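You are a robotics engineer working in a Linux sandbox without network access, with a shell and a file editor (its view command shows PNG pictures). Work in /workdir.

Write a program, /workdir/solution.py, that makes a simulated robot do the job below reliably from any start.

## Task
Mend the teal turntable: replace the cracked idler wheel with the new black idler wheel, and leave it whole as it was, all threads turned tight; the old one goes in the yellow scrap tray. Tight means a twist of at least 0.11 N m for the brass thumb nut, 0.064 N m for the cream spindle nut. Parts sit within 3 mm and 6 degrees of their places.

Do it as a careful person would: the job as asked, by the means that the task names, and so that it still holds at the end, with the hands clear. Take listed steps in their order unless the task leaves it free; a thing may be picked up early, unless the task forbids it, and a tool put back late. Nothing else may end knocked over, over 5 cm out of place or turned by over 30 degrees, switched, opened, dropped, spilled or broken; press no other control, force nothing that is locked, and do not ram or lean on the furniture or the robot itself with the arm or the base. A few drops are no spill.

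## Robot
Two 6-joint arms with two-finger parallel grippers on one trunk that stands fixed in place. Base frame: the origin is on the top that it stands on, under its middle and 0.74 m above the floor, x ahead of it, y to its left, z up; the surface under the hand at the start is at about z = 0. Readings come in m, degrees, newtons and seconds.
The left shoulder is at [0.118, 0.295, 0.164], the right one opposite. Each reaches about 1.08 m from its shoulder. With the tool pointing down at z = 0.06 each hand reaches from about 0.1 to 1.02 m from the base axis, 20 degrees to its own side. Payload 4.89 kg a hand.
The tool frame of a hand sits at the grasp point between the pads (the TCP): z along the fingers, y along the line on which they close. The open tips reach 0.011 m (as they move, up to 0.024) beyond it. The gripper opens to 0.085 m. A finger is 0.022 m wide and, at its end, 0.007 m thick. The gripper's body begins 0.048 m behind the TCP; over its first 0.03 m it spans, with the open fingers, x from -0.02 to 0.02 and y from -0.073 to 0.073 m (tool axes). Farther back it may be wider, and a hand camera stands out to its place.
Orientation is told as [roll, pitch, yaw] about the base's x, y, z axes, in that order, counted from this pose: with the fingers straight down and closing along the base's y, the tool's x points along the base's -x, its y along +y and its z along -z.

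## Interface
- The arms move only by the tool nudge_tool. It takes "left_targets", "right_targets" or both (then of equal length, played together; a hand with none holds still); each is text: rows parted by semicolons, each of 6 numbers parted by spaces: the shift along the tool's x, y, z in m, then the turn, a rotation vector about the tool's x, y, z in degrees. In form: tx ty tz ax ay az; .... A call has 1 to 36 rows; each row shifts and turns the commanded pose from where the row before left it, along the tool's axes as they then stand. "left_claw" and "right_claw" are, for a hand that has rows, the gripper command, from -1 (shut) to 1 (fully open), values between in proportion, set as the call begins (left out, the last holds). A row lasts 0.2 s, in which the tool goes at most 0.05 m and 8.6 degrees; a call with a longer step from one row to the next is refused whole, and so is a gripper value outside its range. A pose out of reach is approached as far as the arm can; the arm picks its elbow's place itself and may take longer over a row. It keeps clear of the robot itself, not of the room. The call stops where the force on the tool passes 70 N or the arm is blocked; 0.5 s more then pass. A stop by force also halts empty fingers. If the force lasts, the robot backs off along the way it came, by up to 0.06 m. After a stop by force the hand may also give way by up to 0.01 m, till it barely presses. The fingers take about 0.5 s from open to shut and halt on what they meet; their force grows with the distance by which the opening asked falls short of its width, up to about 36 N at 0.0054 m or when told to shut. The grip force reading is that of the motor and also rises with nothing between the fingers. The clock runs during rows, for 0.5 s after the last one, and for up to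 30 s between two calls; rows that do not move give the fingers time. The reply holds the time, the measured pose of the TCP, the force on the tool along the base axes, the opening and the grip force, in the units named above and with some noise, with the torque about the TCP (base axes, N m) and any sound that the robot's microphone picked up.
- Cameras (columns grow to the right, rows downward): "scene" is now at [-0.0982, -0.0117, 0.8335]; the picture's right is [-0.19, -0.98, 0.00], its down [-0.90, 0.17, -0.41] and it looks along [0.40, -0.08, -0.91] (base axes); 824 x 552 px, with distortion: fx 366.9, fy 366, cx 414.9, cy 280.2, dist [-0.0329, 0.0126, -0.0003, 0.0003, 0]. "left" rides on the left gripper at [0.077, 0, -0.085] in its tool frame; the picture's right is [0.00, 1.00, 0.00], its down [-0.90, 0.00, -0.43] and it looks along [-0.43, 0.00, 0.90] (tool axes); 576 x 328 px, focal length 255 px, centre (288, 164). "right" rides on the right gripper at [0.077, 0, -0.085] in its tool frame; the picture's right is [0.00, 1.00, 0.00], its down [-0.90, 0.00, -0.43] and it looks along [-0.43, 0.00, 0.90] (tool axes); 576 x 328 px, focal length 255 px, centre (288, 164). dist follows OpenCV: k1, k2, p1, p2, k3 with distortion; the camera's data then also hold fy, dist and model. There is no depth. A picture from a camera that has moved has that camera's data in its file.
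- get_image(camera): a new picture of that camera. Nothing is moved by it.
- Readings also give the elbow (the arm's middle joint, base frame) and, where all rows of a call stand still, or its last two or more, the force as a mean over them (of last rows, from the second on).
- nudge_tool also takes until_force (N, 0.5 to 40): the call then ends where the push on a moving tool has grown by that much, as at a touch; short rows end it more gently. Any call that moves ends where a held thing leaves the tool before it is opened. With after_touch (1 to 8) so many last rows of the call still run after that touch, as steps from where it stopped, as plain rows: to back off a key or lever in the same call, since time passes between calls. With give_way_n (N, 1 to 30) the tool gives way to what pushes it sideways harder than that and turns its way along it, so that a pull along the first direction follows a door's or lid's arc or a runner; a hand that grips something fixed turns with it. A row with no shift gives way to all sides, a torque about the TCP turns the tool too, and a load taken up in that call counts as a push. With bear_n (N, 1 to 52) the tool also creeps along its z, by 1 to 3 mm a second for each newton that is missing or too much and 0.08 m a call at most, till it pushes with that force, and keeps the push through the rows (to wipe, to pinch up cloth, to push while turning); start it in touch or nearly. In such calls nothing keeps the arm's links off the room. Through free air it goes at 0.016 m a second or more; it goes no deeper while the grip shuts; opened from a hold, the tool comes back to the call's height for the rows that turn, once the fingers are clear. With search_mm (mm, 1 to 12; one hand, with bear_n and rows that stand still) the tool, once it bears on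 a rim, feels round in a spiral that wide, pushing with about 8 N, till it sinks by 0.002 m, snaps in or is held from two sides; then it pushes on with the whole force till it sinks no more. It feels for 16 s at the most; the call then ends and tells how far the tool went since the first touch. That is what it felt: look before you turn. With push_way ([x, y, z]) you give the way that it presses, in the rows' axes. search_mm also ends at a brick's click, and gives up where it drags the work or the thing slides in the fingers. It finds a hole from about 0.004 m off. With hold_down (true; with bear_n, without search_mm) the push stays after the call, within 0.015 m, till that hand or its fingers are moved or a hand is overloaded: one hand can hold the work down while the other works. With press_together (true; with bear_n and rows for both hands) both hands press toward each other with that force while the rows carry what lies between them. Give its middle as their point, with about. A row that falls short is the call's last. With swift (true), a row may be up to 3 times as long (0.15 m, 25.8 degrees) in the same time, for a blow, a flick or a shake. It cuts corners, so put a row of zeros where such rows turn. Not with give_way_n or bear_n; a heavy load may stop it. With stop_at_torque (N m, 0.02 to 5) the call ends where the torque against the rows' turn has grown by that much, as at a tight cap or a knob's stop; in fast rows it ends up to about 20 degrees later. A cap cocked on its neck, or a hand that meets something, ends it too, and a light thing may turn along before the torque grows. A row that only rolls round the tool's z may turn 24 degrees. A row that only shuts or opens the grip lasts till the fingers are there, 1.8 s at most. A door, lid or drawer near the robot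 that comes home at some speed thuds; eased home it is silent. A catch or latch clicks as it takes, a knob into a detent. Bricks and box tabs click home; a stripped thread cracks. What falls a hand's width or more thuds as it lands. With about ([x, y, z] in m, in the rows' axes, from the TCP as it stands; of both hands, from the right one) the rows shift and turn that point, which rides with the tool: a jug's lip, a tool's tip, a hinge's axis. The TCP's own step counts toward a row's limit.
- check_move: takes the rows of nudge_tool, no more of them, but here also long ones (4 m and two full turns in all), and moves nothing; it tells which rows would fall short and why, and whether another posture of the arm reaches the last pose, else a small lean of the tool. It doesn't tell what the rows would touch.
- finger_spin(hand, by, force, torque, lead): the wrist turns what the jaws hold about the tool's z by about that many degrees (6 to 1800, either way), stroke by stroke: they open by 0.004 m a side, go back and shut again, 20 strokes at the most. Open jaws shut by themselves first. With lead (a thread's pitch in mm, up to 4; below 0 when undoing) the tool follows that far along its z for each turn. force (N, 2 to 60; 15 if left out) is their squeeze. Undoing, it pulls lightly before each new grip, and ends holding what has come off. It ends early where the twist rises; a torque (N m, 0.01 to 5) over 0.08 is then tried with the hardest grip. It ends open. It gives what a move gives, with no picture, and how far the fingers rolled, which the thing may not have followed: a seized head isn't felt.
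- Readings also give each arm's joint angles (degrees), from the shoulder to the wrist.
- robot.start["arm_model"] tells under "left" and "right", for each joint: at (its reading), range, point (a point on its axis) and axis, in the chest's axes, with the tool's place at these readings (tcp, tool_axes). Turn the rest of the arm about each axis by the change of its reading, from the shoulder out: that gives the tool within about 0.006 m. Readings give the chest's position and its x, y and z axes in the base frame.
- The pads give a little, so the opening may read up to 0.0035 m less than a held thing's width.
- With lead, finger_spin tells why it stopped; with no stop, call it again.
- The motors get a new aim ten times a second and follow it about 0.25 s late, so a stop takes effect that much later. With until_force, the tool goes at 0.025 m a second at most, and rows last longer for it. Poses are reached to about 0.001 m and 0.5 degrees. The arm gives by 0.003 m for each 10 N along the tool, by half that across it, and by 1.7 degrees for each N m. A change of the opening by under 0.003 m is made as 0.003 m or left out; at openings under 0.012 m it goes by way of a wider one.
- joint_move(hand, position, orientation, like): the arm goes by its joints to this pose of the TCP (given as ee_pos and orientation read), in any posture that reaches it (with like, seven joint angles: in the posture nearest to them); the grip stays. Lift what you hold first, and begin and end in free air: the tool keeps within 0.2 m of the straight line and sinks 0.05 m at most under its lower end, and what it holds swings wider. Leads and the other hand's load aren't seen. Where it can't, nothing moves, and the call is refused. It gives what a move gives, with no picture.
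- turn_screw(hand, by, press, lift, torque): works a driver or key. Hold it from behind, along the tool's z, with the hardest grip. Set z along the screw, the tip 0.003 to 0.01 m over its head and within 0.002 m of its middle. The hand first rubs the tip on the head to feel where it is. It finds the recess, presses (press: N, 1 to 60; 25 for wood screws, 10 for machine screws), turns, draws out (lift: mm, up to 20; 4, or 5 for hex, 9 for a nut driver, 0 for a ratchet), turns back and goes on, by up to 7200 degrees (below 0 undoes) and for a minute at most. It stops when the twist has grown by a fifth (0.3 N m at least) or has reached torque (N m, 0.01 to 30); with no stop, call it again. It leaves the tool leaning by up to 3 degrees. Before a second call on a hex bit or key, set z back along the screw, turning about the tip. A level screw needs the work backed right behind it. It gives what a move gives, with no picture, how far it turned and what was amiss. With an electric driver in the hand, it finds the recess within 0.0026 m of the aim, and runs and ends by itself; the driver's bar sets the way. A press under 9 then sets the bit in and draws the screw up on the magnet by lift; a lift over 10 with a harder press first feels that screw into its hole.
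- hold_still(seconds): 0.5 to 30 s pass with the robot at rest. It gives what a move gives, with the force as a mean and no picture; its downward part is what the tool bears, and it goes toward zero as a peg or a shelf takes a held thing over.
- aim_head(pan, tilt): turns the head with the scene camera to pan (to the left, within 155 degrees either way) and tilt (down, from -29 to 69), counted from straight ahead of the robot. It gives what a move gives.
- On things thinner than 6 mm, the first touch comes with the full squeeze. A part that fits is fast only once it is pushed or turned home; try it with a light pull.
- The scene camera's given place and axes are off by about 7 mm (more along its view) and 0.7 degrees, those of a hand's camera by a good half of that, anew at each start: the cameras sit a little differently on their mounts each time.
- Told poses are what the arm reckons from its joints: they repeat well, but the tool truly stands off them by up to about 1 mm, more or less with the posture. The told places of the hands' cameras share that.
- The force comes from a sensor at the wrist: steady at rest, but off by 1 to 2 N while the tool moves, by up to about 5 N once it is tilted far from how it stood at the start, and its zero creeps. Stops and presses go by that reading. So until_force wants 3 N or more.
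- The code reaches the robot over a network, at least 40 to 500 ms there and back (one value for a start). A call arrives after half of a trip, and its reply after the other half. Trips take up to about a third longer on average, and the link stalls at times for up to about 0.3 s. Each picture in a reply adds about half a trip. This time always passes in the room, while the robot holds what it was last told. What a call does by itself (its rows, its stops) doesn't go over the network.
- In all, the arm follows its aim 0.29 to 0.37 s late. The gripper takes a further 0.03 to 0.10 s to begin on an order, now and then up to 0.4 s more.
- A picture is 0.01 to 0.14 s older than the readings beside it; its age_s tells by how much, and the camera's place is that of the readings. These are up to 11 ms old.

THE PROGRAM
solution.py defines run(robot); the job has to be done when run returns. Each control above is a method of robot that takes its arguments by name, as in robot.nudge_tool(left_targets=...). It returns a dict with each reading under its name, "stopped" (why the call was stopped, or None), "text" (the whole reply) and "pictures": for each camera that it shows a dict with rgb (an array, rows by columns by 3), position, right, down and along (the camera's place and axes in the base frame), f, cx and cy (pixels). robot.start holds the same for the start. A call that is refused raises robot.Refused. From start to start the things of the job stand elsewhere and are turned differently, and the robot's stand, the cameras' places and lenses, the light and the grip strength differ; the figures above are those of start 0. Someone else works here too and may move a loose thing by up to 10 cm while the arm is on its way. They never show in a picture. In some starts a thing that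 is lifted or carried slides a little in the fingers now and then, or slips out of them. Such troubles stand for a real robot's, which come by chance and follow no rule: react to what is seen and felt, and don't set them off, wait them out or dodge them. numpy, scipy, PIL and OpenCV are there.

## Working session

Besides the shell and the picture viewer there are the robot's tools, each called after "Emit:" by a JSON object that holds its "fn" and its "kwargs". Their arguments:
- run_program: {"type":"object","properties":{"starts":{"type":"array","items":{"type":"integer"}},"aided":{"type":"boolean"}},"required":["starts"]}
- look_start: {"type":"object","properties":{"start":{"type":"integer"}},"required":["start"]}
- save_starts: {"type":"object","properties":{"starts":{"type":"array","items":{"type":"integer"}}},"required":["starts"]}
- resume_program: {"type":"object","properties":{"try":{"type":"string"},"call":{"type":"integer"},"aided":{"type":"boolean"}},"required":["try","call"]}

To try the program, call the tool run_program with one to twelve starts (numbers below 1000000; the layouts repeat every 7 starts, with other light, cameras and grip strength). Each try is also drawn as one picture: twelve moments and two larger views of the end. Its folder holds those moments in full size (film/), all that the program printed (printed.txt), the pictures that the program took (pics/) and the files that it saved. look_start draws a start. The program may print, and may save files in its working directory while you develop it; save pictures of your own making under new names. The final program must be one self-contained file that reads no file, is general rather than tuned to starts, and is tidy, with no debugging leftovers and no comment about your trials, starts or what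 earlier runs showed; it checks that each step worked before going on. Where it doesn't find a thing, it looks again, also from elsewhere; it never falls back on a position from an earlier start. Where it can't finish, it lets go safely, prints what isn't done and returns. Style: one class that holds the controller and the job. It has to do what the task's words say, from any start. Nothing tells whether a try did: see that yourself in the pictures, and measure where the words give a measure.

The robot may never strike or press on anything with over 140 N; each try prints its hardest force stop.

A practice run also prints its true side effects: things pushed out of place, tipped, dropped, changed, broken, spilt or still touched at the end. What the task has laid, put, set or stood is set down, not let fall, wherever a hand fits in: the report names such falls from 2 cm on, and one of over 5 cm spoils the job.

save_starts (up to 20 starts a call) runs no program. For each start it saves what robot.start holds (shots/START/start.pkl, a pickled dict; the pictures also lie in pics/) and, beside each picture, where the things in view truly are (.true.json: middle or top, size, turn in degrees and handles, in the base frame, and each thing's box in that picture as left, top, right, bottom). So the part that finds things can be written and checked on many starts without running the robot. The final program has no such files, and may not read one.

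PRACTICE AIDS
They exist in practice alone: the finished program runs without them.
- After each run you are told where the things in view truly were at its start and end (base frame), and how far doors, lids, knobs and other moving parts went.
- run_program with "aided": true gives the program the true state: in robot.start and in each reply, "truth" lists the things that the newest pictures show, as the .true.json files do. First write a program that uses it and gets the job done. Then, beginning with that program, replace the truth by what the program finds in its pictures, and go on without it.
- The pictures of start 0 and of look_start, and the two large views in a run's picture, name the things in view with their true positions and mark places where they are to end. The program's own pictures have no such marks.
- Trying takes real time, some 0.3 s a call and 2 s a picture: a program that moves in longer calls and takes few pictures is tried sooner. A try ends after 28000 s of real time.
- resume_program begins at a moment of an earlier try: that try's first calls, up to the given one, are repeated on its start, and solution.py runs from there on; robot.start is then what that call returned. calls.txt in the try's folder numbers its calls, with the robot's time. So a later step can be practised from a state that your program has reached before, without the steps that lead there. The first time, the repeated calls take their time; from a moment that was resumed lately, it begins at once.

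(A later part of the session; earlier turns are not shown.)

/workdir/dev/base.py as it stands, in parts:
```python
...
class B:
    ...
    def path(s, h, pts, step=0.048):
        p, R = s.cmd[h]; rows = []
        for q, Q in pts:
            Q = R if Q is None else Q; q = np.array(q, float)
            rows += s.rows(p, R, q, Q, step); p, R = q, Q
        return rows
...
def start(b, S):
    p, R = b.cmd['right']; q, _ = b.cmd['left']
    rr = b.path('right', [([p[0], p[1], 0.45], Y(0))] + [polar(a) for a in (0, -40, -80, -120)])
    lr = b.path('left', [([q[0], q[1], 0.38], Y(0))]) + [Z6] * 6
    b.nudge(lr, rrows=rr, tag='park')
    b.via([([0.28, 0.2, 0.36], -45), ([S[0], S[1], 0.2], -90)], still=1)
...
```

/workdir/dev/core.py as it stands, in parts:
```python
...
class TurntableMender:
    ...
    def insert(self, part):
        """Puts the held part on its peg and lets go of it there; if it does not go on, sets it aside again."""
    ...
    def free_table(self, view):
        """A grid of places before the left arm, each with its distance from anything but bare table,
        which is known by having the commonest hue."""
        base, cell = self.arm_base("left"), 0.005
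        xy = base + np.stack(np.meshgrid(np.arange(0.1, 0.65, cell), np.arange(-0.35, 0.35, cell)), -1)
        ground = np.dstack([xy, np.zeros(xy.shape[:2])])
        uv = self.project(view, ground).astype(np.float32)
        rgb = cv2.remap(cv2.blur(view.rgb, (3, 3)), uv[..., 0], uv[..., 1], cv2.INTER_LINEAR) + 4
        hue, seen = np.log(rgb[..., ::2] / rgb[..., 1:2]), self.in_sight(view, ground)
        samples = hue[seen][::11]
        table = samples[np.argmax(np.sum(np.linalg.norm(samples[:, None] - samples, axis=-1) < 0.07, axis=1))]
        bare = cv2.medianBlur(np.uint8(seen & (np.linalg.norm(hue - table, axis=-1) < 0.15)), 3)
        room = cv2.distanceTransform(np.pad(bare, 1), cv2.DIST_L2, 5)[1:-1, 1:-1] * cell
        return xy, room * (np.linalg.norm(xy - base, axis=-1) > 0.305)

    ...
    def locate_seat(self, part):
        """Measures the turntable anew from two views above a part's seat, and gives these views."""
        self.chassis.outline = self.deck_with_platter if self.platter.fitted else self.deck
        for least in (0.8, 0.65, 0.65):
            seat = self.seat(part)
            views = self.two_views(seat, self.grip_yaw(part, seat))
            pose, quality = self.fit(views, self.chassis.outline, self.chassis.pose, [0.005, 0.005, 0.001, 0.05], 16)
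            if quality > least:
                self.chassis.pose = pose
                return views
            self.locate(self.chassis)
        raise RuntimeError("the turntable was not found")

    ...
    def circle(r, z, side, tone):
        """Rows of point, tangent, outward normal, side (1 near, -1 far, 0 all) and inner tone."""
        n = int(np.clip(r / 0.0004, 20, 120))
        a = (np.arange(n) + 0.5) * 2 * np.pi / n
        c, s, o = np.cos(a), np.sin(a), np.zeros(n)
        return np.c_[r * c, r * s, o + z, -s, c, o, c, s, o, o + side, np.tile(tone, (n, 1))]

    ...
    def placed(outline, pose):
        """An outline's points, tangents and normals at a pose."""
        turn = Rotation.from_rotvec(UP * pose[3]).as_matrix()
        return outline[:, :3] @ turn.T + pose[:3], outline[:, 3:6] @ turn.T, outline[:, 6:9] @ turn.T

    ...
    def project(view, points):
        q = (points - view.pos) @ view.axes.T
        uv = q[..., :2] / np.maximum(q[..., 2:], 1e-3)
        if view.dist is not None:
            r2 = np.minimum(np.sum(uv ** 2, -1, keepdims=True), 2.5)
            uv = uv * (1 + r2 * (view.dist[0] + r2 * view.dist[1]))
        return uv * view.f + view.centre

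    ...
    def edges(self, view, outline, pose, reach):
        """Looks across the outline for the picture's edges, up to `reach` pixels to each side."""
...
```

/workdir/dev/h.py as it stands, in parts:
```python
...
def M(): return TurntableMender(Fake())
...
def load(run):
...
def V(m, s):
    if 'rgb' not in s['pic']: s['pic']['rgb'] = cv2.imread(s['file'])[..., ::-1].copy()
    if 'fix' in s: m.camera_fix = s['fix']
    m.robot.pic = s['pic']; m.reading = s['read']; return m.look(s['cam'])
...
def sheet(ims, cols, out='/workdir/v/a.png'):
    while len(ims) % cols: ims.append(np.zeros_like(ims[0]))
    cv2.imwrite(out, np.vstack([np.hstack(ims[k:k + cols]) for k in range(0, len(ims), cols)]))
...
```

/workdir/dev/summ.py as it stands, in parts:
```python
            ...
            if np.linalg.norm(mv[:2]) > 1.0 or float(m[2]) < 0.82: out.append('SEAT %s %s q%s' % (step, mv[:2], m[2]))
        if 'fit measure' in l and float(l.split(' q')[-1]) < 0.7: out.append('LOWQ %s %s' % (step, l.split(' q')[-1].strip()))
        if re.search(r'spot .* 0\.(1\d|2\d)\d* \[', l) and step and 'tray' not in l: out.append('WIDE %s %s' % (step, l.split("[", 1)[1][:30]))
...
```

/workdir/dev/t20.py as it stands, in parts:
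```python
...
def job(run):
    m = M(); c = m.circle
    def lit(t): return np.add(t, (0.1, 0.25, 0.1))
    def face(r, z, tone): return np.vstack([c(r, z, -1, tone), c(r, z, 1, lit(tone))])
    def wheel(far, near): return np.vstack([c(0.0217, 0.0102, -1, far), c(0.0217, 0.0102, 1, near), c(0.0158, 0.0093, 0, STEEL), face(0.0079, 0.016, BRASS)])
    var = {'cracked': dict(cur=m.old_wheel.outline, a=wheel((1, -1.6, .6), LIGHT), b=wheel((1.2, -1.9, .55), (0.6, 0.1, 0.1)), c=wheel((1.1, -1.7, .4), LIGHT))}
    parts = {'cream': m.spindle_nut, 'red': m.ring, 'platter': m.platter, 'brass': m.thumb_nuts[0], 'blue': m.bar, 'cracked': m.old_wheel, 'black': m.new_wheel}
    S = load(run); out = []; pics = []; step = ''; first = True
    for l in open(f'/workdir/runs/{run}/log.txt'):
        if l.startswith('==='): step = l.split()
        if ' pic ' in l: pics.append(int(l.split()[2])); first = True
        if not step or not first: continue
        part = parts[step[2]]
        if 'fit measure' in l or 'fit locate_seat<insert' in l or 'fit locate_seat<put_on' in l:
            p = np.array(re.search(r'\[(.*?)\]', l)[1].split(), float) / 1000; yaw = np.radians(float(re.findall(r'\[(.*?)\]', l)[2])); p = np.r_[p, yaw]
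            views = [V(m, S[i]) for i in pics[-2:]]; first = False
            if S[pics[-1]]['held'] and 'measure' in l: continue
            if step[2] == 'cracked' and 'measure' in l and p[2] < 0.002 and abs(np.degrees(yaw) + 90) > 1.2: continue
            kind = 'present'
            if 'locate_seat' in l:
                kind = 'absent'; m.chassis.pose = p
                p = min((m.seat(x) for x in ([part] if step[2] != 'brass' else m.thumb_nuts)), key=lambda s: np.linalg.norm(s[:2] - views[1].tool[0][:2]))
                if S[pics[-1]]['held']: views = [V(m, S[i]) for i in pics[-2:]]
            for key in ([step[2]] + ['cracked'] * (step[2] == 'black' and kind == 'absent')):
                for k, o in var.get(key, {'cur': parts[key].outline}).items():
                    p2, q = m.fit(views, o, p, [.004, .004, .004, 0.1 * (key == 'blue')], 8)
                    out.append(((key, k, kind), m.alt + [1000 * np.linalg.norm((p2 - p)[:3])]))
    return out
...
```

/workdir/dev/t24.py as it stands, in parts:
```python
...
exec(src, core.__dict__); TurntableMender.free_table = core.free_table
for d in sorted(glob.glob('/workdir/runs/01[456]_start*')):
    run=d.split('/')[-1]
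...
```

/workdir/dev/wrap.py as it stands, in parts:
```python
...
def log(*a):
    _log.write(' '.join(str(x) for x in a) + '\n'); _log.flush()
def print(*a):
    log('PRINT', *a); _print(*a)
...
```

```bash
cd /workdir/dev; sed -i 's/np.linalg.norm(hue - table, axis=-1) < 0.15/np.linalg.norm(hue - table, axis=-1) < 0.13/' core.py; cat > t25.py <<'EOF'
from h import *
rows=[]
for s in list(range(0,14))+list(range(500,540)):
    st=pickle.load(open(f'/workdir/shots/{s}/start.pkl','rb')); im=st['pictures']['left']['rgb'].astype(np.float32)
    g=im.mean(2); hue=np.log((cv2.blur(im,(5,5))+4)[...,::2]/(cv2.blur(im,(5,5))+4)[...,1:2])
    lap=np.abs(cv2.Laplacian(g,cv2.CV_32F)); noise=np.percentile(lap,30)
    g1=cv2.GaussianBlur(g,(0,0),0.6); g2=cv2.GaussianBlur(g,(0,0),2); sl=lambda a:np.percentile(np.hypot(*np.gradient(a)),99.5)
    rows.append([s,g.mean(),np.median(hue[...,0]),np.median(hue[...,1]),noise,sl(g1)/sl(g2),st['pictures']['left']['f'],st['pictures']['scene']['rgb'].mean()])
R=np.array(rows)
for k,n in enumerate(['bright','r/g','b/g','noise','sharp','f','scene bright'],1):
    o=np.argsort(R[:,k]); print(n,'low',[(int(R[i,0]),round(R[i,k],2)) for i in o[:4]],'median %.2f'%np.median(R[:,k]),'high',[(int(R[i,0]),round(R[i,k],2)) for i in o[-4:]])
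EOF
python3 t25.py | sed 's/np.float64//g'; cd ..; python3 dev/summ.py 016 | cut -c1-1700
```

```text
bright low [(5, (68.3)), (503, (74.51)), (4, (75.19)), (518, (77.67))] median 87.31 high [(501, (100.19)), (530, (100.27)), (510, (103.54)), (531, (107.57))]
r/g low [(539, (0.0)), (520, (0.01)), (529, (0.02)), (519, (0.02))] median 0.09 high [(500, (0.15)), (507, (0.15)), (518, (0.16)), (7, (0.2))]
b/g low [(3, (-0.27)), (534, (-0.27)), (1, (-0.26)), (500, (-0.26))] median -0.19 high [(8, (-0.12)), (539, (-0.11)), (6, (-0.11)), (4, (-0.09))]
noise low [(500, (1.0)), (502, (1.0)), (510, (1.0)), (501, (1.0))] median 1.67 high [(506, (2.67)), (6, (3.0)), (526, (3.0)), (515, (3.0))]
sharp low [(502, (1.6)), (10, (1.65)), (523, (1.7)), (528, (1.71))] median 2.07 high [(13, (2.47)), (12, (2.54)), (506, (2.55)), (529, (2.66))]
f low [(0, (254.8)), (1, (254.8)), (2, (254.8)), (3, (254.8))] median 254.80 high [(536, (254.8)), (537, (254.8)), (538, (254.8)), (539, (254.8))]
scene bright low [(6, (76.67)), (506, (77.5)), (517, (78.33)), (528, (80.28))] median 89.18 high [(530, (104.64)), (501, (104.71)), (510, (105.39)), (533, (112.86))]
016_start36 maxF 5 115 set_down<park<take_off [-0.1  0.3 -4.5] 
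    : faults ['drop_nut', 'ins_ring', 'off_brass', 'off_platter', 'take_bar'] | LOWQ OFF cream spindle 0.19 | OFF platter: FAULT off_platter [36.8 -9.2] | OFF platter: Trying again: the fingers touched something before they were round the platter. | SEAT OFF platter [-3.7  8.4] q0.23 | WIDE OFF platter '[194.6 42.1 0.2]'] | LOWQ OFF brass thumb 0.49 | OFF brass thumb: FAULT off_brass [-6.3 41.1] | OFF brass thumb: Trying again: the fingers missed the brass thumb nut. | SEAT OFF brass thumb [10.1 -1.8] q0.13 | WIDE OFF brass thumb '[211.3 40.1 -0.4]'] | LOWQ OFF brass thumb 0.48 | LOWQ OFF brass thumb 0.49 | ON blue keeper: FAULT take_bar [-5.9 -45.1] | HOLD ON blue keeper -1.7 q0.26 | LOWQ ON blue keeper 0.30 | WIDE ON blue keeper '[162.7 95.0 68.9]', '[156.5 8 | LOWQ ON blue keeper 0.28 | LOWQ ON blue keeper 0.30 | WIDE ON blue keeper '[151.4 62.5 1.5]', '[150.3 80 | LOWQ ON blue keeper 0.18 | LOWQ ON blue keeper 0.09 | WIDE ON blue keeper '[150.0 87.1 71.2]', '[152.6 1 | LOWQ ON blue keeper 0.15 | LOWQ ON blue keeper 0.15 | WIDE ON blue keeper '[281.6 146.1 -0.0]'] | LOWQ ON blue keeper 0.00 | WIDE ON blue keeper '[145.6 89.6 69.6]'] | LOWQ ON blue keeper 0.24 | WIDE ON blue keeper '[145.4 98.0 69.4]', '[145.2 8 | LOWQ ON blue keeper 0.20 | LOWQ ON blue keeper 0.22 | WIDE ON blue keeper ] | WIDE ON blue keeper '[562.7 367.1 -0.0]', '[558.6  | LOWQ ON blue keeper 0.27 | LOWQ ON blue keeper 0.13 | WIDE ON blue keeper '[569.2 514.2 -0.2]', '[558.6  | LOWQ ON blue keeper 0.50 | LOWQ ON blue keeper 0.50 | WIDE ON blue keeper '[569.6 514.9 -0.1]', '[524.9  | LOWQ ON blue keeper 0.51 | LOWQ ON blue keeper 0.16 | WIDE ON blue keeper '[121.3 -135.0 0.0]', '[281.2  | LOWQ ON blue
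016_start37 maxF 1 4 withdraw [ 0.1 -0.1  0.5] 
    : faults ['drop_nut', 'drop_ring', 'ins_nut', 'ins_platter', 'new_wheel', 'off_brass', | : Stopped: there is no room on the table for the platter. Not done: find the turntable
016_start38 maxF 20 308 approach<lower_home<in [-18.4   4.7   7.6] 
    : faults ['drop_ring', 'ins_platter', 'ins_ring', 'ins_wheel', 'off_brass', 'take_nut' | LOWQ OFF cream spindle 0.13 | LOWQ OFF brass thumb 0.45 | OFF brass thumb: FAULT off_brass [9.2 -49.5] | OFF brass thumb: Trying again: the fingers missed the brass thumb nut. | SEAT OFF brass thumb [-11.5  12.8] q0.64 | WIDE OFF brass thumb '[189.2 115.5 -2.4]'] | LOWQ OFF brass thumb 0.49 | LOWQ OFF brass thumb 0.39 | HOLD OFF blue keeper -2.5 q0.87 | OFF cracked idler: FAULT tray [66.9 -3.7] | HOLD OFF cracked idler -6.9 q0.77 | OFF cracked idler: Trying again: the cracked idler wheel did not come to rest in its place. | ON black idler: FAULT ins_wheel [49.2 6.5] | HOLD ON black idler 1.0 q0.28 | [ON black idler 313 lower_home: search: [-0.0087, 0.0023, -0.0058] stopped in ] | SEAT ON black idler [  1.3 -10. ] q0.31 | LOWQ ON black idler 0.46 | WIDE ON black idler '[193.3 114.0 0.2]'] | HOLD ON black idler 0.8 q0.35 | HOLD ON black idler 1.2 q0.31 | [ON black idler 337 lower_home: search: [-0.0002, -0.0001, 0.0] stopped in row] | HOLD ON black idler 0.5 q0.34 | WIDE ON blue keeper '[267.8 151.2 46.7]', '[267.2  | WIDE ON brass thumb '[252.4 35.7 45.1]', '[262.4 7 | ON brass thumb: FAULT take_nut [-29.0 17.7] | ON brass thumb: Trying again: the fingers touched something before they were round the brass thumb n | WIDE ON brass thumb '[258.5 33.5 44.8]', '[261.9 7 | T .1 .1 .18 .22 | LOWQ ON brass thumb 0.46 | WIDE ON brass thumb '[262.5 75.4 44.5]', '[403.6 1 | [ON brass thumb 510 lower_home: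 search: [0.0, 0.0002, -0.0002] stopped in row ] | T .14 .07 .12 .25 | LOWQ ON brass thumb 0.14 | ON platter: FAULT ins_platter [-3.8 -19.9] | HOLD ON platter -3.8 q0.99 | HOLD ON platter 5.1
016_start39 maxF 6 526 lower_home<insert<put_ [-0.9  3.5  4.7] 
    : faults ['drop_bar', 'drop_ring', 'ins_nut', 'ins_platter', 'new_wheel', 'take_bar'] | LOWQ OFF cream spindle 0.15 | LOWQ OFF brass thumb 0.20 | LOWQ OFF brass thumb 0.43 | ON black idler: FAULT new_wheel [-47.9 -8.1] | ON black idler: Trying again: the fingers touched something before they were round the black idler w | WIDE ON black idler '[29.0 -266.2 15.1]', '[30.3 - | ON blue keeper: FAULT take_bar [-20.8 36.1] | ON blue keeper: Trying again: the fingers touched something before they were round the blue keeper b | WIDE ON blue keeper '[274.4 110.0 46.6]'] | ON blue keeper: FAULT drop_bar [35.0 -33.6] | ON blue keeper: Trying again: the blue keeper bar slipped out of the fingers. | WIDE ON blue keeper '[276.1 111.1 46.8]'] | HOLD ON blue keeper -2.0 q0.46 | ON brass thumb: FAULT ins_nut [3.4 49.4] | SEAT ON brass thumb [ 0.7 -8.6] q0.60 | WIDE ON brass thumb '[198.0 74.6 0.0]'] | T .12 .11 .16 .19 .29 | LOWQ ON brass thumb 0.26 | WIDE ON brass thumb '[265.8 33.5 46.4]'] | SEAT ON brass thumb [-1.  -0.1] q0.96 | T .01 -.01 .2 .18 | LOWQ ON brass thumb 0.47 | SEAT ON platter [0.3 1.2] q0.96 | ON platter: FAULT ins_platter [18.0 32.9] | HOLD ON platter 0.2 q0.21 | [ON platter 526 lower_home: search: [-0.0007, 0.0061, -0.0033]] | HOLD ON platter -0.5 q0.19 | HOLD ON platter -0.2 q0.20 | [ON platter 536 lower_home: search: [-0.0007, 0.0084, -0.0029]] | HOLD ON platter -1.0 q0.23 | SEAT ON platter [-2.   8.2] q0.08 | WIDE ON platter '[198.0 75.0 0.3]'] | ON red centre: FAULT drop_ring [-24.1 -85.7] | ON red centre: Trying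 again: the red centre ring slipped out of the fingers. | WIDE ON red centre '[445.8 439.0 1.0]'] | T .08 .11 .11 | LOWQ ON cream spindle 0.20
016_start40 maxF 6 501 turn_nut<tighten<screw [-3.7 -4.9  0.6] 
    : faults ['drop_nut', 'drop_ring', 'off_brass', 'take_nut', 'take_platter'] | LOWQ OFF cream spindle 0.18 | SEAT OFF brass thumb [ 0.2 -1.1] q0.95 | LOWQ OFF brass thumb 0.53 | OFF brass thumb: FAULT off_brass [-47.3 12.0] | OFF brass thumb: Trying again: the fingers missed the brass thumb nut. | SEAT OFF brass thumb [-2.9 -8.8] q0.19 | LOWQ OFF brass thumb 0.41 | WIDE OFF brass thumb '[200.9 92.8 0.2]', '[193.8 -2 | LOWQ OFF brass thumb 0.18 | LOWQ OFF brass thumb 0.25 | ON brass thumb: FAULT take_nut [27.2 27.3] | ON brass thumb: Trying again: the fingers touched something before they were round the brass thumb n | WIDE ON brass thumb '[261.6 15.5 46.2]'] | ON brass thumb: FAULT drop_nut [-42.9 -4.7] | ON brass thumb: Trying again: the brass thumb nut slipped out of the fingers. | WIDE ON brass thumb '[261.9 15.3 46.0]', '[262.1 2 | T .01 .02 .02 .01 .02 -.01 | T .03 .08 .12 .12 .14 .2 | LOWQ ON brass thumb 0.45 | T .04 .02 -.02 .0 .01 .02 .02 .01 .01 .01 .02 .01 .02 .03 .02 .02 .02 .02 .02 .0 .02 .02 .04 .03 | T .03 .05 .14 .12 .19 .2 | LOWQ ON brass thumb 0.49 | ON platter: FAULT take_platter [-45.1 31.2] | ON platter: Trying again: the fingers missed the platter. | WIDE ON platter '[345.8 533.9 0.2]'] | ON red centre: FAULT drop_ring [48.8 -72.7] | ON red centre: Trying again: the red centre ring slipped out of the fingers. | WIDE ON red centre '[408.9 436.9 0.4]'] | T .09 .11 .13 | LOWQ ON cream spindle 0.21
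016_start41 maxF 1 2 travel<choose_parking< [ 0.4 -0.1 -0.5] 
    : faults ['drop_bar', 'drop_ring', 'ins_wheel', 'off_brass', 'take_platter', 'tray'] | : Stopped: there is no room on the table for the platter. Not done: find the turntable
016_start42 maxF 5 535 rise<rise<lift [ 0.5 -0.4 -4.9] 
    : faults ['drop_nut', 'drop_ring', 'off_brass', 'take_nut', 'take_platter'] | LOWQ OFF cream spindle 0.14 | LOWQ OFF brass thumb 0.48 | OFF brass thumb: FAULT off_brass [-47.3 12.0] | OFF brass thumb: Trying again: the fingers missed the brass thumb nut. | SEAT OFF brass thumb [-5.6 -6.2] q0.16 | WIDE OFF brass thumb '[213.5 104.9 -0.1]'] | LOWQ OFF brass thumb 0.46 | LOWQ OFF brass thumb 0.49 | [ON black idler 300 lower_home: search: [-0.0004, 0.0002, -0.0132] stopped in ] | ON brass thumb: FAULT take_nut [27.2 27.3] | ON brass thumb: Trying again: the fingers touched something before they were round the brass thumb n | WIDE ON brass thumb '[271.5 24.8 45.6]', '[267.2 2 | ON brass thumb: FAULT drop_nut [-42.9 -4.7] | ON brass thumb: Trying again: the brass thumb nut slipped out of the fingers. | WIDE ON brass thumb '[270.9 24.6 45.0]'] | [ON brass thumb 370 rise<rise<: heard: thud stopped in row 3 (left hand): the held thing left the tool; the comm] | ON brass thumb: Trying again: the brass thumb nut slipped out of the fingers. | WIDE ON brass thumb '[271.7 25.2 45.2]', '[266.4 2 | T .08 .12 .16 .2 | LOWQ ON brass thumb 0.47 | T .02 .08 .18 .24 | LOWQ ON brass thumb 0.54 | ON platter: FAULT take_platter [-45.1 31.2] | ON platter: Trying again: the fingers missed the platter. | WIDE ON platter '[349.1 520.8 -0.1]'] | ON red centre: FAULT drop_ring [48.8 -72.7] | ON red centre: Trying again: the red centre ring slipped out of the fingers. | WIDE ON red centre '[459.1 414.7 0.3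]'] | T .1 .11 .11 | LOWQ ON cream spindle 0.19
016_start43 maxF 19 590 approach<lower_home<in [-9.6 15.5  5.8] 
    : faults ['ins_nut', 'ins_ring', 'ins_wheel', 'take_platter'] | LOWQ OFF cream spindle 0.15 | SEAT OFF red centre [-0.2  0. ] q0.81 | LOWQ OFF brass thumb 0.27 | LOWQ OFF brass thumb 0.50 | ON black idler: FAULT ins_wheel [32.8 0.9] | [ON black idler 278 lower_home: search: [0.0003, 0.0043, -0.0001]] | SEAT ON black idler [ 3.1 -1.6] q0.28 | LOWQ ON black idler 0.58 | WIDE ON black idler '[156.2 43.5 -0.2]', '[232.8 4 | LOWQ ON black idler 0.54 | LOWQ ON black idler 0.51 | WIDE ON black idler '[194.5 42.7 -0.1]', '[197.1 1 | WIDE ON blue keeper '[267.4 85.3 46.4]', '[267.5 7 | HOLD ON blue keeper 1.3 q0.98 | WIDE ON brass thumb '[259.6 -30.7 45.0]', '[265.4  | ON brass thumb: FAULT ins_nut [22.3 30.4] | SEAT ON brass thumb [-5.   1.5] q0.11 | WIDE ON brass thumb '[194.7 42.8 -0.6]'] | T .17 .11 .25 | LOWQ ON brass thumb 0.50 | WIDE ON brass thumb '[265.2 10.0 45.7]', '[457.4 3 | T .01 .1 .15 .27 | LOWQ ON brass thumb 0.54 | SEAT ON platter [-0.1  0. ] q0.73 | ON platter: FAULT take_platter [-9.0 -67.3] | ON platter: Trying again: the fingers missed the platter. | SEAT ON platter [ 0.  -0.2] q0.73 | WIDE ON platter '[345.1 536.4 0.3]'] | SEAT ON red centre [-0.   0.2] q0.81 | ON red centre: FAULT ins_ring [24.2 -33.4] | [ON red centre 595 lower_home: search: [0.002, 0.0066, 0.0001]] | SEAT ON red centre [-5.4  9.4] q0.93 | T .11 .11 | LOWQ ON cream spindle 0.21
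```

```bash
cd /workdir/dev; cat > t26.py <<'EOF'
from h import *
import re
cases=[]
for d in sorted(glob.glob('/workdir/runs/01[456]_start*')):
    run=d.split('/')[-1]; pics=[]; step=''; platter=True
    for l in open(d+'/log.txt'):
        if l.startswith('==='): step=' '.join(l.split()[1:3])
        if ' pic ' in l: pics.append(int(l.split()[2]))
        if 'fit locate_seat' in l:
            b=re.findall(r'\[(.*?)\]',l); mv=np.array(b[1].split(),float); q=float(l.split(' q')[-1])
            if np.linalg.norm(mv[:2])<2: cases.append((q,run,step,pics[-2:],np.r_[np.array(b[0].split(),float)/1000,np.radians(float(b[2]))]))
cases.sort(key=lambda c:c[0]); print(len(cases), np.percentile([c[0] for c in cases],[0,1,5,25,50]))
pickle.dump(cases,open('/tmp/cases.pkl','wb'))
ims=[]; seen=set()
for q,run,step,pics,pose in cases[:14]:
    print(q,run,step,pics)
    if (run,step) in seen or len(ims)>=6: continue
    seen.add((run,step)); m=M(); S=load(run)
    for i in pics:
        s=S[i]; m.held=None
        if s['held']: m.held=[p for p in (m.spindle_nut,m.ring,m.thumb_nuts[0],m.bar,m.new_wheel,m.old_wheel) if p.name==s['held'][0]][0]; m.held.pose=s['held'][1]
        v=V(m,s); im=np.clip(v.rgb[...,::-1],0,255).astype(np.uint8).copy()
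        p=m.placed(m.deck,pose)[0]; used,uv,across,trust=m.edges(v,m.deck,pose,1.5)
        for a,u,w in zip(m.project(v,p[used]),uv,trust): cv2.circle(im,tuple(np.round(a).astype(int)),2,(0,255,0) if np.linalg.norm(a-u)<.8 and w>.3 else (255,0,255) if w>.3 else (0,0,255),-1)
        ims.append(im)
sheet(ims,2)
EOF
python3 t26.py
```

```text
686 [0.72 0.8  0.86 0.91 0.95]
0.72 015_start24 ON brass [73, 74]
0.73 016_start43 ON platter [106, 107]
0.73 016_start43 ON platter [114, 115]
0.78 014_start19 ON black [52, 53]
0.79 014_start15 ON brass [80, 81]
0.79 015_start26 ON brass [73, 74]
0.8 014_start15 ON brass [84, 85]
0.8 014_start19 ON brass [88, 89]
0.81 015_start26 ON cream [100, 101]
0.81 016_start43 OFF red [13, 14]
0.81 016_start43 ON red [128, 129]
0.82 014_start19 ON black [49, 50]
0.82 016_start43 ON platter [124, 125]
0.83 015_start24 OFF brass [28, 29]
```

View /workdir/v/a.png

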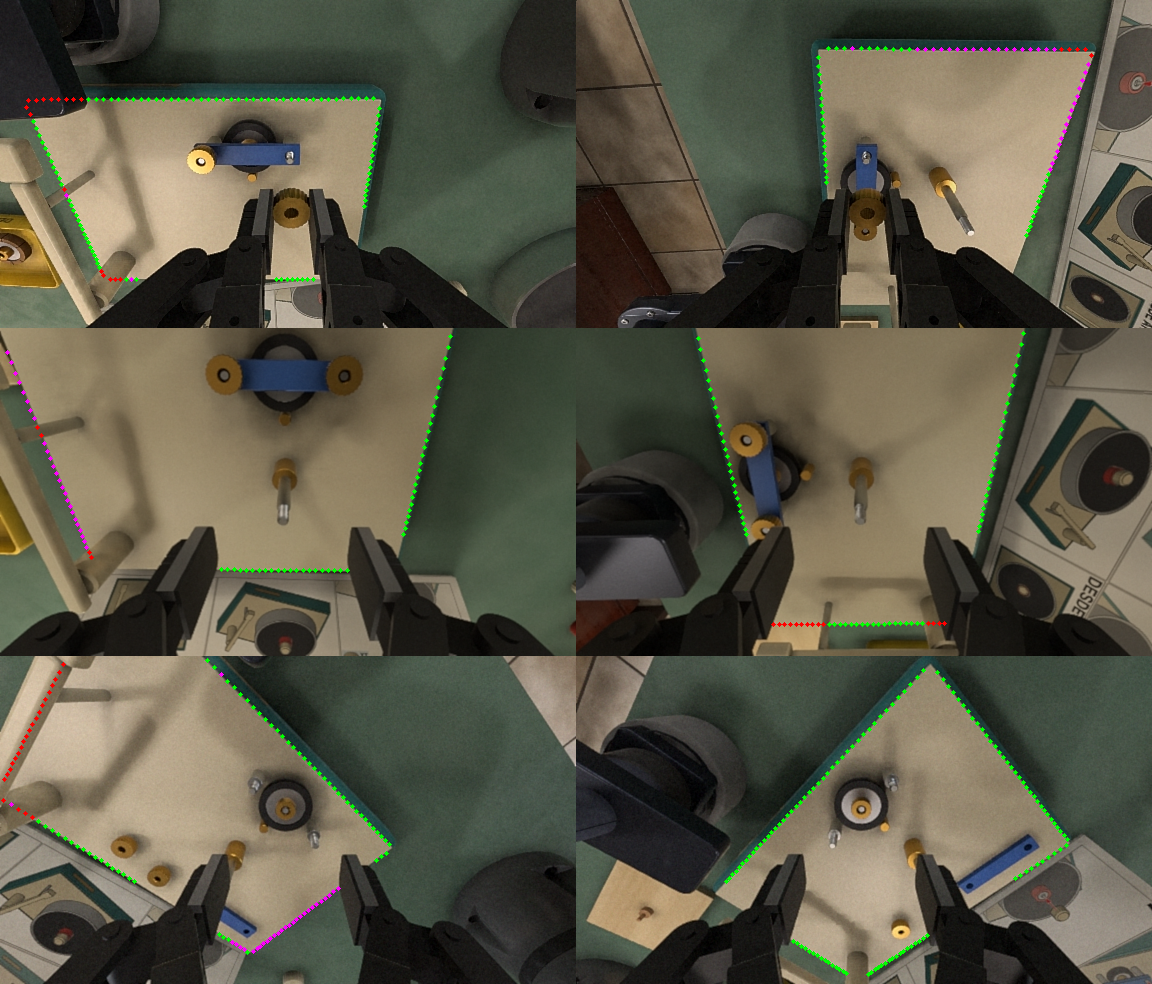

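```bash
cd /workdir; sed -i 's/for least in (0.8, 0.65, 0.65):/for least in (0.78, 0.6, 0.5):/' dev/core.py; echo calib; grep -h "fit calibrate" runs/01[456]_start*/log.txt | grep -o " q[0-9.]*" | sort | uniq -c | tr '\n' ' '; echo; echo find_chassis best/flip; python3 - <<'EOF'
import glob,re
out=[]
for d in sorted(glob.glob('/workdir/runs/01[456]_start*')):
    F=[(float(l.split(' q')[-1]), float(re.findall(r'\[(.*?)\]',l)[2])) for l in open(d+'/log.txt') if 'fit find_chassis' in l or 'fit <listcomp>' in l]
    if not F: continue
    b=max(F); o=[q for q,y in F if abs((y-b[1]+180)%360-180)>10]
    out.append('%.2f/%.2f'%(b[0],max(o)))
print(*out)
EOF
echo scene; grep -h "spot .* 0.5 " runs/01[456]_start*/log.txt | awk '{k=$2; n=gsub(/\x27\[/,""); c[k" "n]++} END {for (i in c) print i, c[i]}' | sort; grep -h "spot platter 0.15" runs/01[456]_start*/log.txt | awk '{n=gsub(/\x27\[/,""); c[n]++} END {for (i in c) print i, c[i]}'
```

```text
calib
      1  q0.94       1  q0.98       2  q0.99      24  q1.00 
find_chassis best/flip
0.96/0.78 0.95/0.78 0.96/0.78 0.96/0.78 0.95/0.77 0.93/0.78 0.96/0.78 0.96/0.79 0.96/0.77 0.96/0.78 0.92/0.79 0.95/0.78 0.96/0.78 0.94/0.77 0.95/0.77 0.95/0.80 0.91/0.75 0.96/0.78 0.95/0.77 0.96/0.77 0.96/0.79 0.96/0.78 0.95/0.79 0.96/0.79 0.95/0.76 0.96/0.78 0.95/0.78 0.93/0.77
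scene
black 2 4
black 3 24
blue 3 1
platter 1 28
platter 3 1
scrap 2 1
scrap 3 27
3 28
```

```bash
cd /workdir/dev; cat core.py wrap.py > ../solution.py; python3 - <<'EOF'
s=open('/workdir/dev/summ.py').read()
s=s.replace("if 'fit measure' in l and float(l.split(' q')[-1]) < 0.7:","prev, last = globals().get('last', ''), l\n        if 'fit measure' in l and 'fit measure' not in prev and float(l.split(' q')[-1]) < 0.78:")
open('/workdir/dev/summ.py','w').write(s)
EOF
cd /tmp && python3 -c "
import sys; sys.path.insert(0,'/workdir'); import solution"
```

```text
(no output)
```

Emit:
{"fn": "run_program", "kwargs": {"starts": [503,518,531,510,539,520,534,500,515,526,502,523]}}

```text
start 503: the program ran to its end; ended at 1052 s after 555 calls; force stops 0; side effects: none; picture: runs/019_start503/film.png
truly, at the start (base frame, m): teal turntable middle [0.203, 0.062, 0.062], turned -95.0 degrees; black idler wheel middle [0.067, -0.214, 0.024], turned -94.0 degrees; turntable platter middle [0.206, 0.1, 0.081], turned -95.0 degrees; red centre ring middle [0.206, 0.1, 0.101], turned -95.0 degrees; cream spindle nut middle [0.206, 0.1, 0.119], turned -95.0 degrees; yellow scrap tray top [0.25, -0.288, 0.004], turned -78.0 degrees; orange flannel middle [0.596, 0.442, 0.007], its own corners [[0.685, 0.589, 0.001], [0.535, 0.593, 0.001], [0.523, 0.293, 0.001], [0.622, 0.293, 0.021]], 40% lying open; turntable leaflet middle [0.454, 0.035, 0.133], turned -95.0 degrees; red bead middle [0.51, -0.4, 0.014], turned -8.0 degrees
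truly, at the end (base frame, m): teal turntable middle [0.202, 0.063, 0.062], turned -94.0 degrees; turntable platter middle [0.205, 0.101, 0.081], turned -94.0 degrees; red centre ring middle [0.205, 0.1, 0.101], turned -95.0 degrees; cream spindle nut middle [0.205, 0.101, 0.119], turned -157.0 degrees; cracked idler wheel middle [0.251, -0.289, 0.012], turned -135.0 degrees; yellow scrap tray top [0.25, -0.288, 0.004], turned -78.0 degrees; turntable leaflet middle [0.454, 0.035, 0.133], turned -95.0 degrees
The turntable is mended.

start 518: the program ran to its end; ended at 1113 s after 562 calls; force stops 0; side effects: none; picture: runs/019_start518/film.png
truly, at the start (base frame, m): teal turntable middle [0.209, 0.067, 0.062], turned -97.0 degrees; black idler wheel middle [0.037, -0.232, 0.024], turned -101.0 degrees; turntable platter middle [0.213, 0.105, 0.081], turned -97.0 degrees; red centre ring middle [0.213, 0.105, 0.101], turned -97.0 degrees; cream spindle nut middle [0.213, 0.105, 0.119], turned -97.0 degrees; yellow scrap tray top [0.23, -0.192, 0.004], turned -113.0 degrees; turntable leaflet middle [0.457, 0.027, 0.133], turned -88.0 degrees; orange flannel middle [0.596, 0.442, 0.007], its own corners [[0.685, 0.589, 0.001], [0.535, 0.593, 0.001], [0.523, 0.293, 0.001], [0.622, 0.293, 0.021]], 40% lying open
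truly, at the end (base frame, m): teal turntable middle [0.208, 0.068, 0.062], turned -97.0 degrees; turntable platter middle [0.213, 0.106, 0.081], turned -97.0 degrees; red centre ring middle [0.213, 0.105, 0.101], turned -99.0 degrees; cream spindle nut middle [0.213, 0.105, 0.119], turned -174.0 degrees; cracked idler wheel middle [0.23, -0.192, 0.012], turned -135.0 degrees; yellow scrap tray top [0.23, -0.192, 0.004], turned -113.0 degrees; turntable leaflet middle [0.457, 0.027, 0.133], turned -88.0 degrees; yellow scrap tray middle [0.23, -0.192, 0.013], turned -113.0 degrees
Trying again: the brass thumb nut slipped out of the fingers.
The turntable is mended.

start 531: the program ran to its end; ended at 1242 s after 554 calls; force stops 0; side effects: none; picture: runs/019_start531/film.png
truly, at the start (base frame, m): teal turntable middle [0.203, 0.062, 0.062], turned -95.0 degrees; black idler wheel middle [0.067, -0.214, 0.024], turned -94.0 degrees; turntable platter middle [0.206, 0.1, 0.081], turned -95.0 degrees; red centre ring middle [0.206, 0.1, 0.101], turned -95.0 degrees; cream spindle nut middle [0.206, 0.1, 0.119], turned -95.0 degrees; yellow scrap tray top [0.25, -0.288, 0.004], turned -78.0 degrees; orange flannel middle [0.596, 0.442, 0.007], its own corners [[0.685, 0.589, 0.001], [0.535, 0.593, 0.001], [0.523, 0.293, 0.001], [0.622, 0.293, 0.021]], 40% lying open; turntable leaflet middle [0.454, 0.035, 0.133], turned -95.0 degrees; red bead middle [0.51, -0.4, 0.014], turned -8.0 degrees
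truly, at the end (base frame, m): teal turntable middle [0.202, 0.063, 0.062], turned -94.0 degrees; turntable platter middle [0.205, 0.101, 0.081], turned -94.0 degrees; red centre ring middle [0.205, 0.101, 0.101], turned -95.0 degrees; cream spindle nut middle [0.205, 0.101, 0.119], turned -157.0 degrees; cracked idler wheel middle [0.25, -0.288, 0.012], turned -135.0 degrees; yellow scrap tray top [0.251, -0.288, 0.004], turned -78.0 degrees; turntable leaflet middle [0.454, 0.035, 0.133], turned -95.0 degrees
The turntable is mended.

start 510: the program ran to its end; ended at 655 s after 360 calls; force stops 0; side effects: none; picture: runs/019_start510/film.png
truly, at the start (base frame, m): teal turntable middle [0.203, 0.062, 0.062], turned -95.0 degrees; black idler wheel middle [0.067, -0.214, 0.024], turned -94.0 degrees; turntable platter middle [0.206, 0.1, 0.081], turned -95.0 degrees; red centre ring middle [0.206, 0.1, 0.101], turned -95.0 degrees; cream spindle nut middle [0.206, 0.1, 0.119], turned -95.0 degrees; yellow scrap tray top [0.25, -0.288, 0.004], turned -78.0 degrees; turntable leaflet middle [0.454, 0.035, 0.133], turned -95.0 degrees; orange flannel middle [0.596, 0.442, 0.007], its own corners [[0.685, 0.589, 0.001], [0.535, 0.593, 0.001], [0.523, 0.293, 0.001], [0.622, 0.293, 0.021]], 40% lying open; red bead middle [0.51, -0.4, 0.014], turned -8.0 degrees; yellow scrap tray middle [0.25, -0.288, 0.013], turned -78.0 degrees
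truly, at the end (base frame, m): teal turntable middle [0.203, 0.062, 0.062], turned -94.0 degrees; black idler wheel middle [0.14, 0.105, 0.06], turned -58.0 degrees; blue keeper bar middle [0.187, 0.11, 0.049], turned -84.0 degrees; turntable platter middle [0.349, 0.524, 0.029], turned -89.0 degrees; red centre ring middle [0.434, 0.42, 0.008], turned -89.0 degrees; brass thumb nut middle [0.274, 0.063, 0.052], turned -159.0 degrees; brass thumb nut middle [0.266, 0.023, 0.052], turned -151.0 degrees; cream spindle nut middle [0.365, 0.39, 0.009], turned -158.0 degrees; cracked idler wheel middle [0.251, -0.287, 0.012], turned -134.0 degrees; yellow scrap tray top [0.251, -0.288, 0.004], turned -78.0 degrees; turntable leaflet middle [0.454, 0.035, 0.133], turned -95.0 degrees
Trying again: the blue keeper bar slipped out of the fingers.
Trying again: the fingers touched something before they were round the blue keeper bar.
Trying again: the fingers touched something before they were round the blue keeper bar.
Trying again: the fingers touched something before they were round the blue keeper bar.
Trying again: the fingers touched something before they were round the blue keeper bar.
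Trying again: the fingers touched something before they were round the blue keeper bar.
Trying again: the fingers touched something before they were round the blue keeper bar.
Trying again: the fingers touched something before they were round the blue keeper bar.
Trying again: the fingers touched something before they were round the blue keeper bar.
Stopped: the blue keeper bar would not go on. Not done: fit the blue keeper bar; screw on the first brass thumb nut; screw on the second brass thumb nut; fit the platter; fit the red centre ring; screw on the cream spindle nut.

start 539: the program ran to its end; ended at 1217 s after 597 calls; force stops 0; side effects: none; picture: runs/019_start539/film.png
truly, at the start (base frame, m): teal turntable middle [0.209, 0.067, 0.062], turned -97.0 degrees; black idler wheel middle [0.037, -0.232, 0.024], turned -101.0 degrees; turntable platter middle [0.213, 0.105, 0.081], turned -97.0 degrees; red centre ring middle [0.213, 0.105, 0.101], turned -97.0 degrees; cream spindle nut middle [0.213, 0.105, 0.119], turned -97.0 degrees; yellow scrap tray top [0.23, -0.192, 0.004], turned -113.0 degrees; turntable leaflet middle [0.457, 0.027, 0.133], turned -88.0 degrees; orange flannel middle [0.596, 0.442, 0.007], its own corners [[0.685, 0.589, 0.001], [0.535, 0.593, 0.001], [0.523, 0.293, 0.001], [0.622, 0.293, 0.021]], 40% lying open; red bead middle [0.51, -0.4, 0.014], turned -8.0 degrees; yellow scrap tray middle [0.23, -0.192, 0.013], turned -113.0 degrees
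truly, at the end (base frame, m): teal turntable middle [0.208, 0.068, 0.062], turned -96.0 degrees; turntable platter middle [0.213, 0.105, 0.081], turned -97.0 degrees; red centre ring middle [0.213, 0.106, 0.101], turned -87.0 degrees; cream spindle nut middle [0.213, 0.105, 0.119], turned -170.0 degrees; cracked idler wheel middle [0.23, -0.193, 0.012], turned -135.0 degrees; yellow scrap tray top [0.23, -0.192, 0.004], turned -113.0 degrees; turntable leaflet middle [0.457, 0.027, 0.133], turned -88.0 degrees; yellow scrap tray middle [0.23, -0.192, 0.013], turned -113.0 degrees
The turntable is mended.

start 520: the program ran to its end; ended at 1157 s after 561 calls; force stops 0; side effects: none; picture: runs/019_start520/film.png
truly, at the start (base frame, m): teal turntable middle [0.2, 0.015, 0.062], turned -94.0 degrees; black idler wheel middle [0.074, -0.262, 0.024], turned -102.0 degrees; turntable platter middle [0.203, 0.052, 0.081], turned -94.0 degrees; red centre ring middle [0.203, 0.052, 0.101], turned -94.0 degrees; cream spindle nut middle [0.203, 0.052, 0.119], turned -94.0 degrees; yellow scrap tray top [0.245, -0.25, 0.004], turned -121.0 degrees; turntable leaflet middle [0.447, 0.028, 0.133], turned -87.0 degrees; red bead middle [0.51, -0.4, 0.014], turned -8.0 degrees; orange flannel middle [0.596, 0.442, 0.007], its own corners [[0.685, 0.589, 0.001], [0.535, 0.593, 0.001], [0.523, 0.293, 0.001], [0.622, 0.293, 0.021]], 40% lying open
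truly, at the end (base frame, m): teal turntable middle [0.2, 0.015, 0.062], turned -94.0 degrees; turntable platter middle [0.203, 0.052, 0.081], turned -94.0 degrees; red centre ring middle [0.203, 0.053, 0.101], turned -94.0 degrees; cream spindle nut middle [0.203, 0.053, 0.119], turned -148.0 degrees; cracked idler wheel middle [0.245, -0.251, 0.012], turned -135.0 degrees; yellow scrap tray top [0.245, -0.25, 0.004], turned -121.0 degrees; turntable leaflet middle [0.447, 0.028, 0.133], turned -87.0 degrees; yellow scrap tray middle [0.245, -0.25, 0.013], turned -121.0 degrees; spare part board middle [0.074, -0.262, 0.013], turned -102.0 degrees
The turntable is mended.

start 534: the program ran to its end; ended at 1149 s after 575 calls; force stops 0; side effects: none; picture: runs/019_start534/film.png
truly, at the start (base frame, m): teal turntable middle [0.2, 0.015, 0.062], turned -94.0 degrees; black idler wheel middle [0.074, -0.262, 0.024], turned -102.0 degrees; turntable platter middle [0.203, 0.053, 0.081], turned -94.0 degrees; red centre ring middle [0.203, 0.053, 0.101], turned -94.0 degrees; cream spindle nut middle [0.203, 0.053, 0.119], turned -94.0 degrees; yellow scrap tray top [0.246, -0.25, 0.004], turned -121.0 degrees; turntable leaflet middle [0.447, 0.029, 0.133], turned -87.0 degrees; orange flannel middle [0.596, 0.442, 0.007], its own corners [[0.685, 0.589, 0.001], [0.535, 0.593, 0.001], [0.523, 0.293, 0.001], [0.622, 0.293, 0.021]], 40% lying open; red bead middle [0.51, -0.4, 0.014], turned -8.0 degrees
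truly, at the end (base frame, m): teal turntable middle [0.199, 0.015, 0.062], turned -94.0 degrees; turntable platter middle [0.201, 0.053, 0.081], turned -94.0 degrees; red centre ring middle [0.202, 0.053, 0.101], turned -93.0 degrees; cream spindle nut middle [0.202, 0.053, 0.119], turned -147.0 degrees; cracked idler wheel middle [0.246, -0.25, 0.012], turned -135.0 degrees; yellow scrap tray top [0.246, -0.25, 0.004], turned -121.0 degrees; turntable leaflet middle [0.447, 0.029, 0.133], turned -87.0 degrees; yellow scrap tray middle [0.246, -0.25, 0.013], turned -121.0 degrees
The turntable is mended.

start 500: the program ran to its end; ended at 1157 s after 568 calls; force stops 0; side effects: none; picture: runs/019_start500/film.png
truly, at the start (base frame, m): teal turntable middle [0.184, 0.075, 0.062], turned -94.0 degrees; black idler wheel middle [0.064, -0.22, 0.024], turned -93.0 degrees; turntable platter middle [0.187, 0.113, 0.081], turned -94.0 degrees; red centre ring middle [0.187, 0.113, 0.101], turned -94.0 degrees; cream spindle nut middle [0.187, 0.113, 0.119], turned -94.0 degrees; yellow scrap tray top [0.256, -0.213, 0.004], turned -98.0 degrees; turntable leaflet middle [0.452, 0.059, 0.133], turned -83.0 degrees; orange flannel middle [0.596, 0.442, 0.007], its own corners [[0.685, 0.589, 0.001], [0.535, 0.593, 0.001], [0.523, 0.293, 0.001], [0.622, 0.293, 0.021]], 40% lying open; red bead middle [0.51, -0.4, 0.014], turned -8.0 degrees
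truly, at the end (base frame, m): teal turntable middle [0.184, 0.076, 0.062], turned -94.0 degrees; turntable platter middle [0.187, 0.114, 0.081], turned -93.0 degrees; red centre ring middle [0.187, 0.114, 0.101], turned -118.0 degrees; cream spindle nut middle [0.187, 0.114, 0.119], turned -155.0 degrees; cracked idler wheel middle [0.256, -0.213, 0.012], turned -136.0 degrees; yellow scrap tray top [0.256, -0.213, 0.004], turned -98.0 degrees; turntable leaflet middle [0.452, 0.059, 0.133], turned -83.0 degrees; yellow scrap tray middle [0.256, -0.213, 0.013], turned -98.0 degrees
The turntable is mended.

start 515: the program ran to its end; ended at 1224 s after 578 calls; force stops 0; side effects: none; picture: runs/019_start515/film.png
truly, at the start (base frame, m): teal turntable middle [0.196, 0.037, 0.062], turned -96.0 degrees; black idler wheel middle [0.029, -0.266, 0.024], turned -70.0 degrees; turntable platter middle [0.2, 0.075, 0.081], turned -96.0 degrees; red centre ring middle [0.2, 0.075, 0.101], turned -96.0 degrees; cream spindle nut middle [0.2, 0.075, 0.119], turned -96.0 degrees; yellow scrap tray top [0.255, -0.22, 0.004], turned -88.0 degrees; turntable leaflet middle [0.444, 0.014, 0.133], turned -90.0 degrees; orange flannel middle [0.596, 0.442, 0.007], its own corners [[0.685, 0.589, 0.001], [0.535, 0.593, 0.001], [0.523, 0.293, 0.001], [0.622, 0.293, 0.021]], 40% lying open; red bead middle [0.51, -0.4, 0.014], turned -8.0 degrees; yellow scrap tray middle [0.255, -0.22, 0.013], turned -88.0 degrees
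truly, at the end (base frame, m): teal turntable middle [0.195, 0.038, 0.062], turned -95.0 degrees; turntable platter middle [0.199, 0.076, 0.081], turned -98.0 degrees; red centre ring middle [0.199, 0.076, 0.101], turned -101.0 degrees; cream spindle nut middle [0.199, 0.076, 0.119], turned -154.0 degrees; cracked idler wheel middle [0.255, -0.22, 0.012], turned -135.0 degrees; yellow scrap tray top [0.255, -0.22, 0.004], turned -88.0 degrees; turntable leaflet middle [0.444, 0.014, 0.133], turned -90.0 degrees; yellow scrap tray middle [0.255, -0.22, 0.013], turned -88.0 degrees
Trying again: the platter slipped out of the fingers.
The turntable is mended.

start 526: the program ran to its end; ended at 1277 s after 563 calls; force stops 0; side effects: none; picture: runs/019_start526/film.png
truly, at the start (base frame, m): teal turntable middle [0.194, 0.004, 0.062], turned -91.0 degrees; black idler wheel middle [0.082, -0.247, 0.024], turned -84.0 degrees; turntable platter middle [0.195, 0.042, 0.081], turned -91.0 degrees; red centre ring middle [0.195, 0.042, 0.101], turned -91.0 degrees; cream spindle nut middle [0.195, 0.042, 0.119], turned -91.0 degrees; yellow scrap tray top [0.238, -0.29, 0.004], turned -93.0 degrees; red bead middle [0.51, -0.4, 0.014], turned -8.0 degrees; turntable leaflet middle [0.434, 0.023, 0.133], turned -93.0 degrees; orange flannel middle [0.596, 0.442, 0.007], its own corners [[0.685, 0.589, 0.001], [0.535, 0.593, 0.001], [0.523, 0.293, 0.001], [0.622, 0.293, 0.021]], 40% lying open
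truly, at the end (base frame, m): teal turntable middle [0.193, 0.005, 0.062], turned -91.0 degrees; turntable platter middle [0.195, 0.043, 0.081], turned -92.0 degrees; red centre ring middle [0.194, 0.043, 0.101], turned -92.0 degrees; cream spindle nut middle [0.194, 0.043, 0.119], turned -146.0 degrees; cracked idler wheel middle [0.238, -0.291, 0.012], turned -135.0 degrees; yellow scrap tray top [0.238, -0.29, 0.004], turned -93.0 degrees; turntable leaflet middle [0.434, 0.023, 0.133], turned -93.0 degrees; spare part board middle [0.082, -0.247, 0.013], turned -84.0 degrees; yellow scrap tray middle [0.238, -0.29, 0.013], turned -93.0 degrees
The turntable is mended.

start 502: the program ran to its end; ended at 1078 s after 577 calls; force stops 0; side effects: none; picture: runs/019_start502/film.png
truly, at the start (base frame, m): teal turntable middle [0.199, 0.056, 0.062], turned -93.0 degrees; black idler wheel middle [0.038, -0.204, 0.024], turned -89.0 degrees; turntable platter middle [0.201, 0.094, 0.081], turned -93.0 degrees; red centre ring middle [0.201, 0.094, 0.101], turned -93.0 degrees; cream spindle nut middle [0.201, 0.094, 0.119], turned -93.0 degrees; yellow scrap tray top [0.256, -0.282, 0.004], turned -106.0 degrees; turntable leaflet middle [0.45, 0.005, 0.133], turned -91.0 degrees; orange flannel middle [0.596, 0.442, 0.007], its own corners [[0.685, 0.589, 0.001], [0.535, 0.593, 0.001], [0.523, 0.293, 0.001], [0.622, 0.293, 0.021]], 40% lying open; red bead middle [0.51, -0.4, 0.014], turned -8.0 degrees; yellow scrap tray middle [0.256, -0.282, 0.013], turned -106.0 degrees
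truly, at the end (base frame, m): teal turntable middle [0.198, 0.057, 0.062], turned -93.0 degrees; turntable platter middle [0.201, 0.095, 0.081], turned -94.0 degrees; red centre ring middle [0.201, 0.095, 0.101], turned -93.0 degrees; cream spindle nut middle [0.201, 0.095, 0.119], turned -157.0 degrees; cracked idler wheel middle [0.256, -0.282, 0.012], turned -135.0 degrees; yellow scrap tray top [0.256, -0.282, 0.004], turned -106.0 degrees; turntable leaflet middle [0.45, 0.005, 0.133], turned -91.0 degrees
Trying again: the platter slipped out of the fingers.
The turntable is mended.

start 523: the program ran to its end; ended at 1185 s after 554 calls; force stops 0; side effects: none; picture: runs/019_start523/film.png
truly, at the start (base frame, m): teal turntable middle [0.199, 0.056, 0.062], turned -93.0 degrees; black idler wheel middle [0.038, -0.204, 0.024], turned -89.0 degrees; turntable platter middle [0.201, 0.094, 0.081], turned -93.0 degrees; red centre ring middle [0.201, 0.094, 0.101], turned -93.0 degrees; cream spindle nut middle [0.201, 0.094, 0.119], turned -93.0 degrees; yellow scrap tray top [0.256, -0.282, 0.004], turned -106.0 degrees; turntable leaflet middle [0.45, 0.005, 0.133], turned -91.0 degrees; orange flannel middle [0.596, 0.442, 0.007], its own corners [[0.685, 0.589, 0.001], [0.535, 0.593, 0.001], [0.523, 0.293, 0.001], [0.622, 0.293, 0.021]], 40% lying open; red bead middle [0.51, -0.4, 0.014], turned -8.0 degrees
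truly, at the end (base frame, m): teal turntable middle [0.198, 0.057, 0.062], turned -93.0 degrees; turntable platter middle [0.201, 0.095, 0.081], turned -94.0 degrees; red centre ring middle [0.201, 0.095, 0.101], turned 53.0 degrees; cream spindle nut middle [0.201, 0.094, 0.119], turned -158.0 degrees; cracked idler wheel middle [0.256, -0.282, 0.012], turned -136.0 degrees; yellow scrap tray top [0.256, -0.282, 0.004], turned -106.0 degrees; turntable leaflet middle [0.45, 0.005, 0.133], turned -91.0 degrees
The turntable is mended.
```

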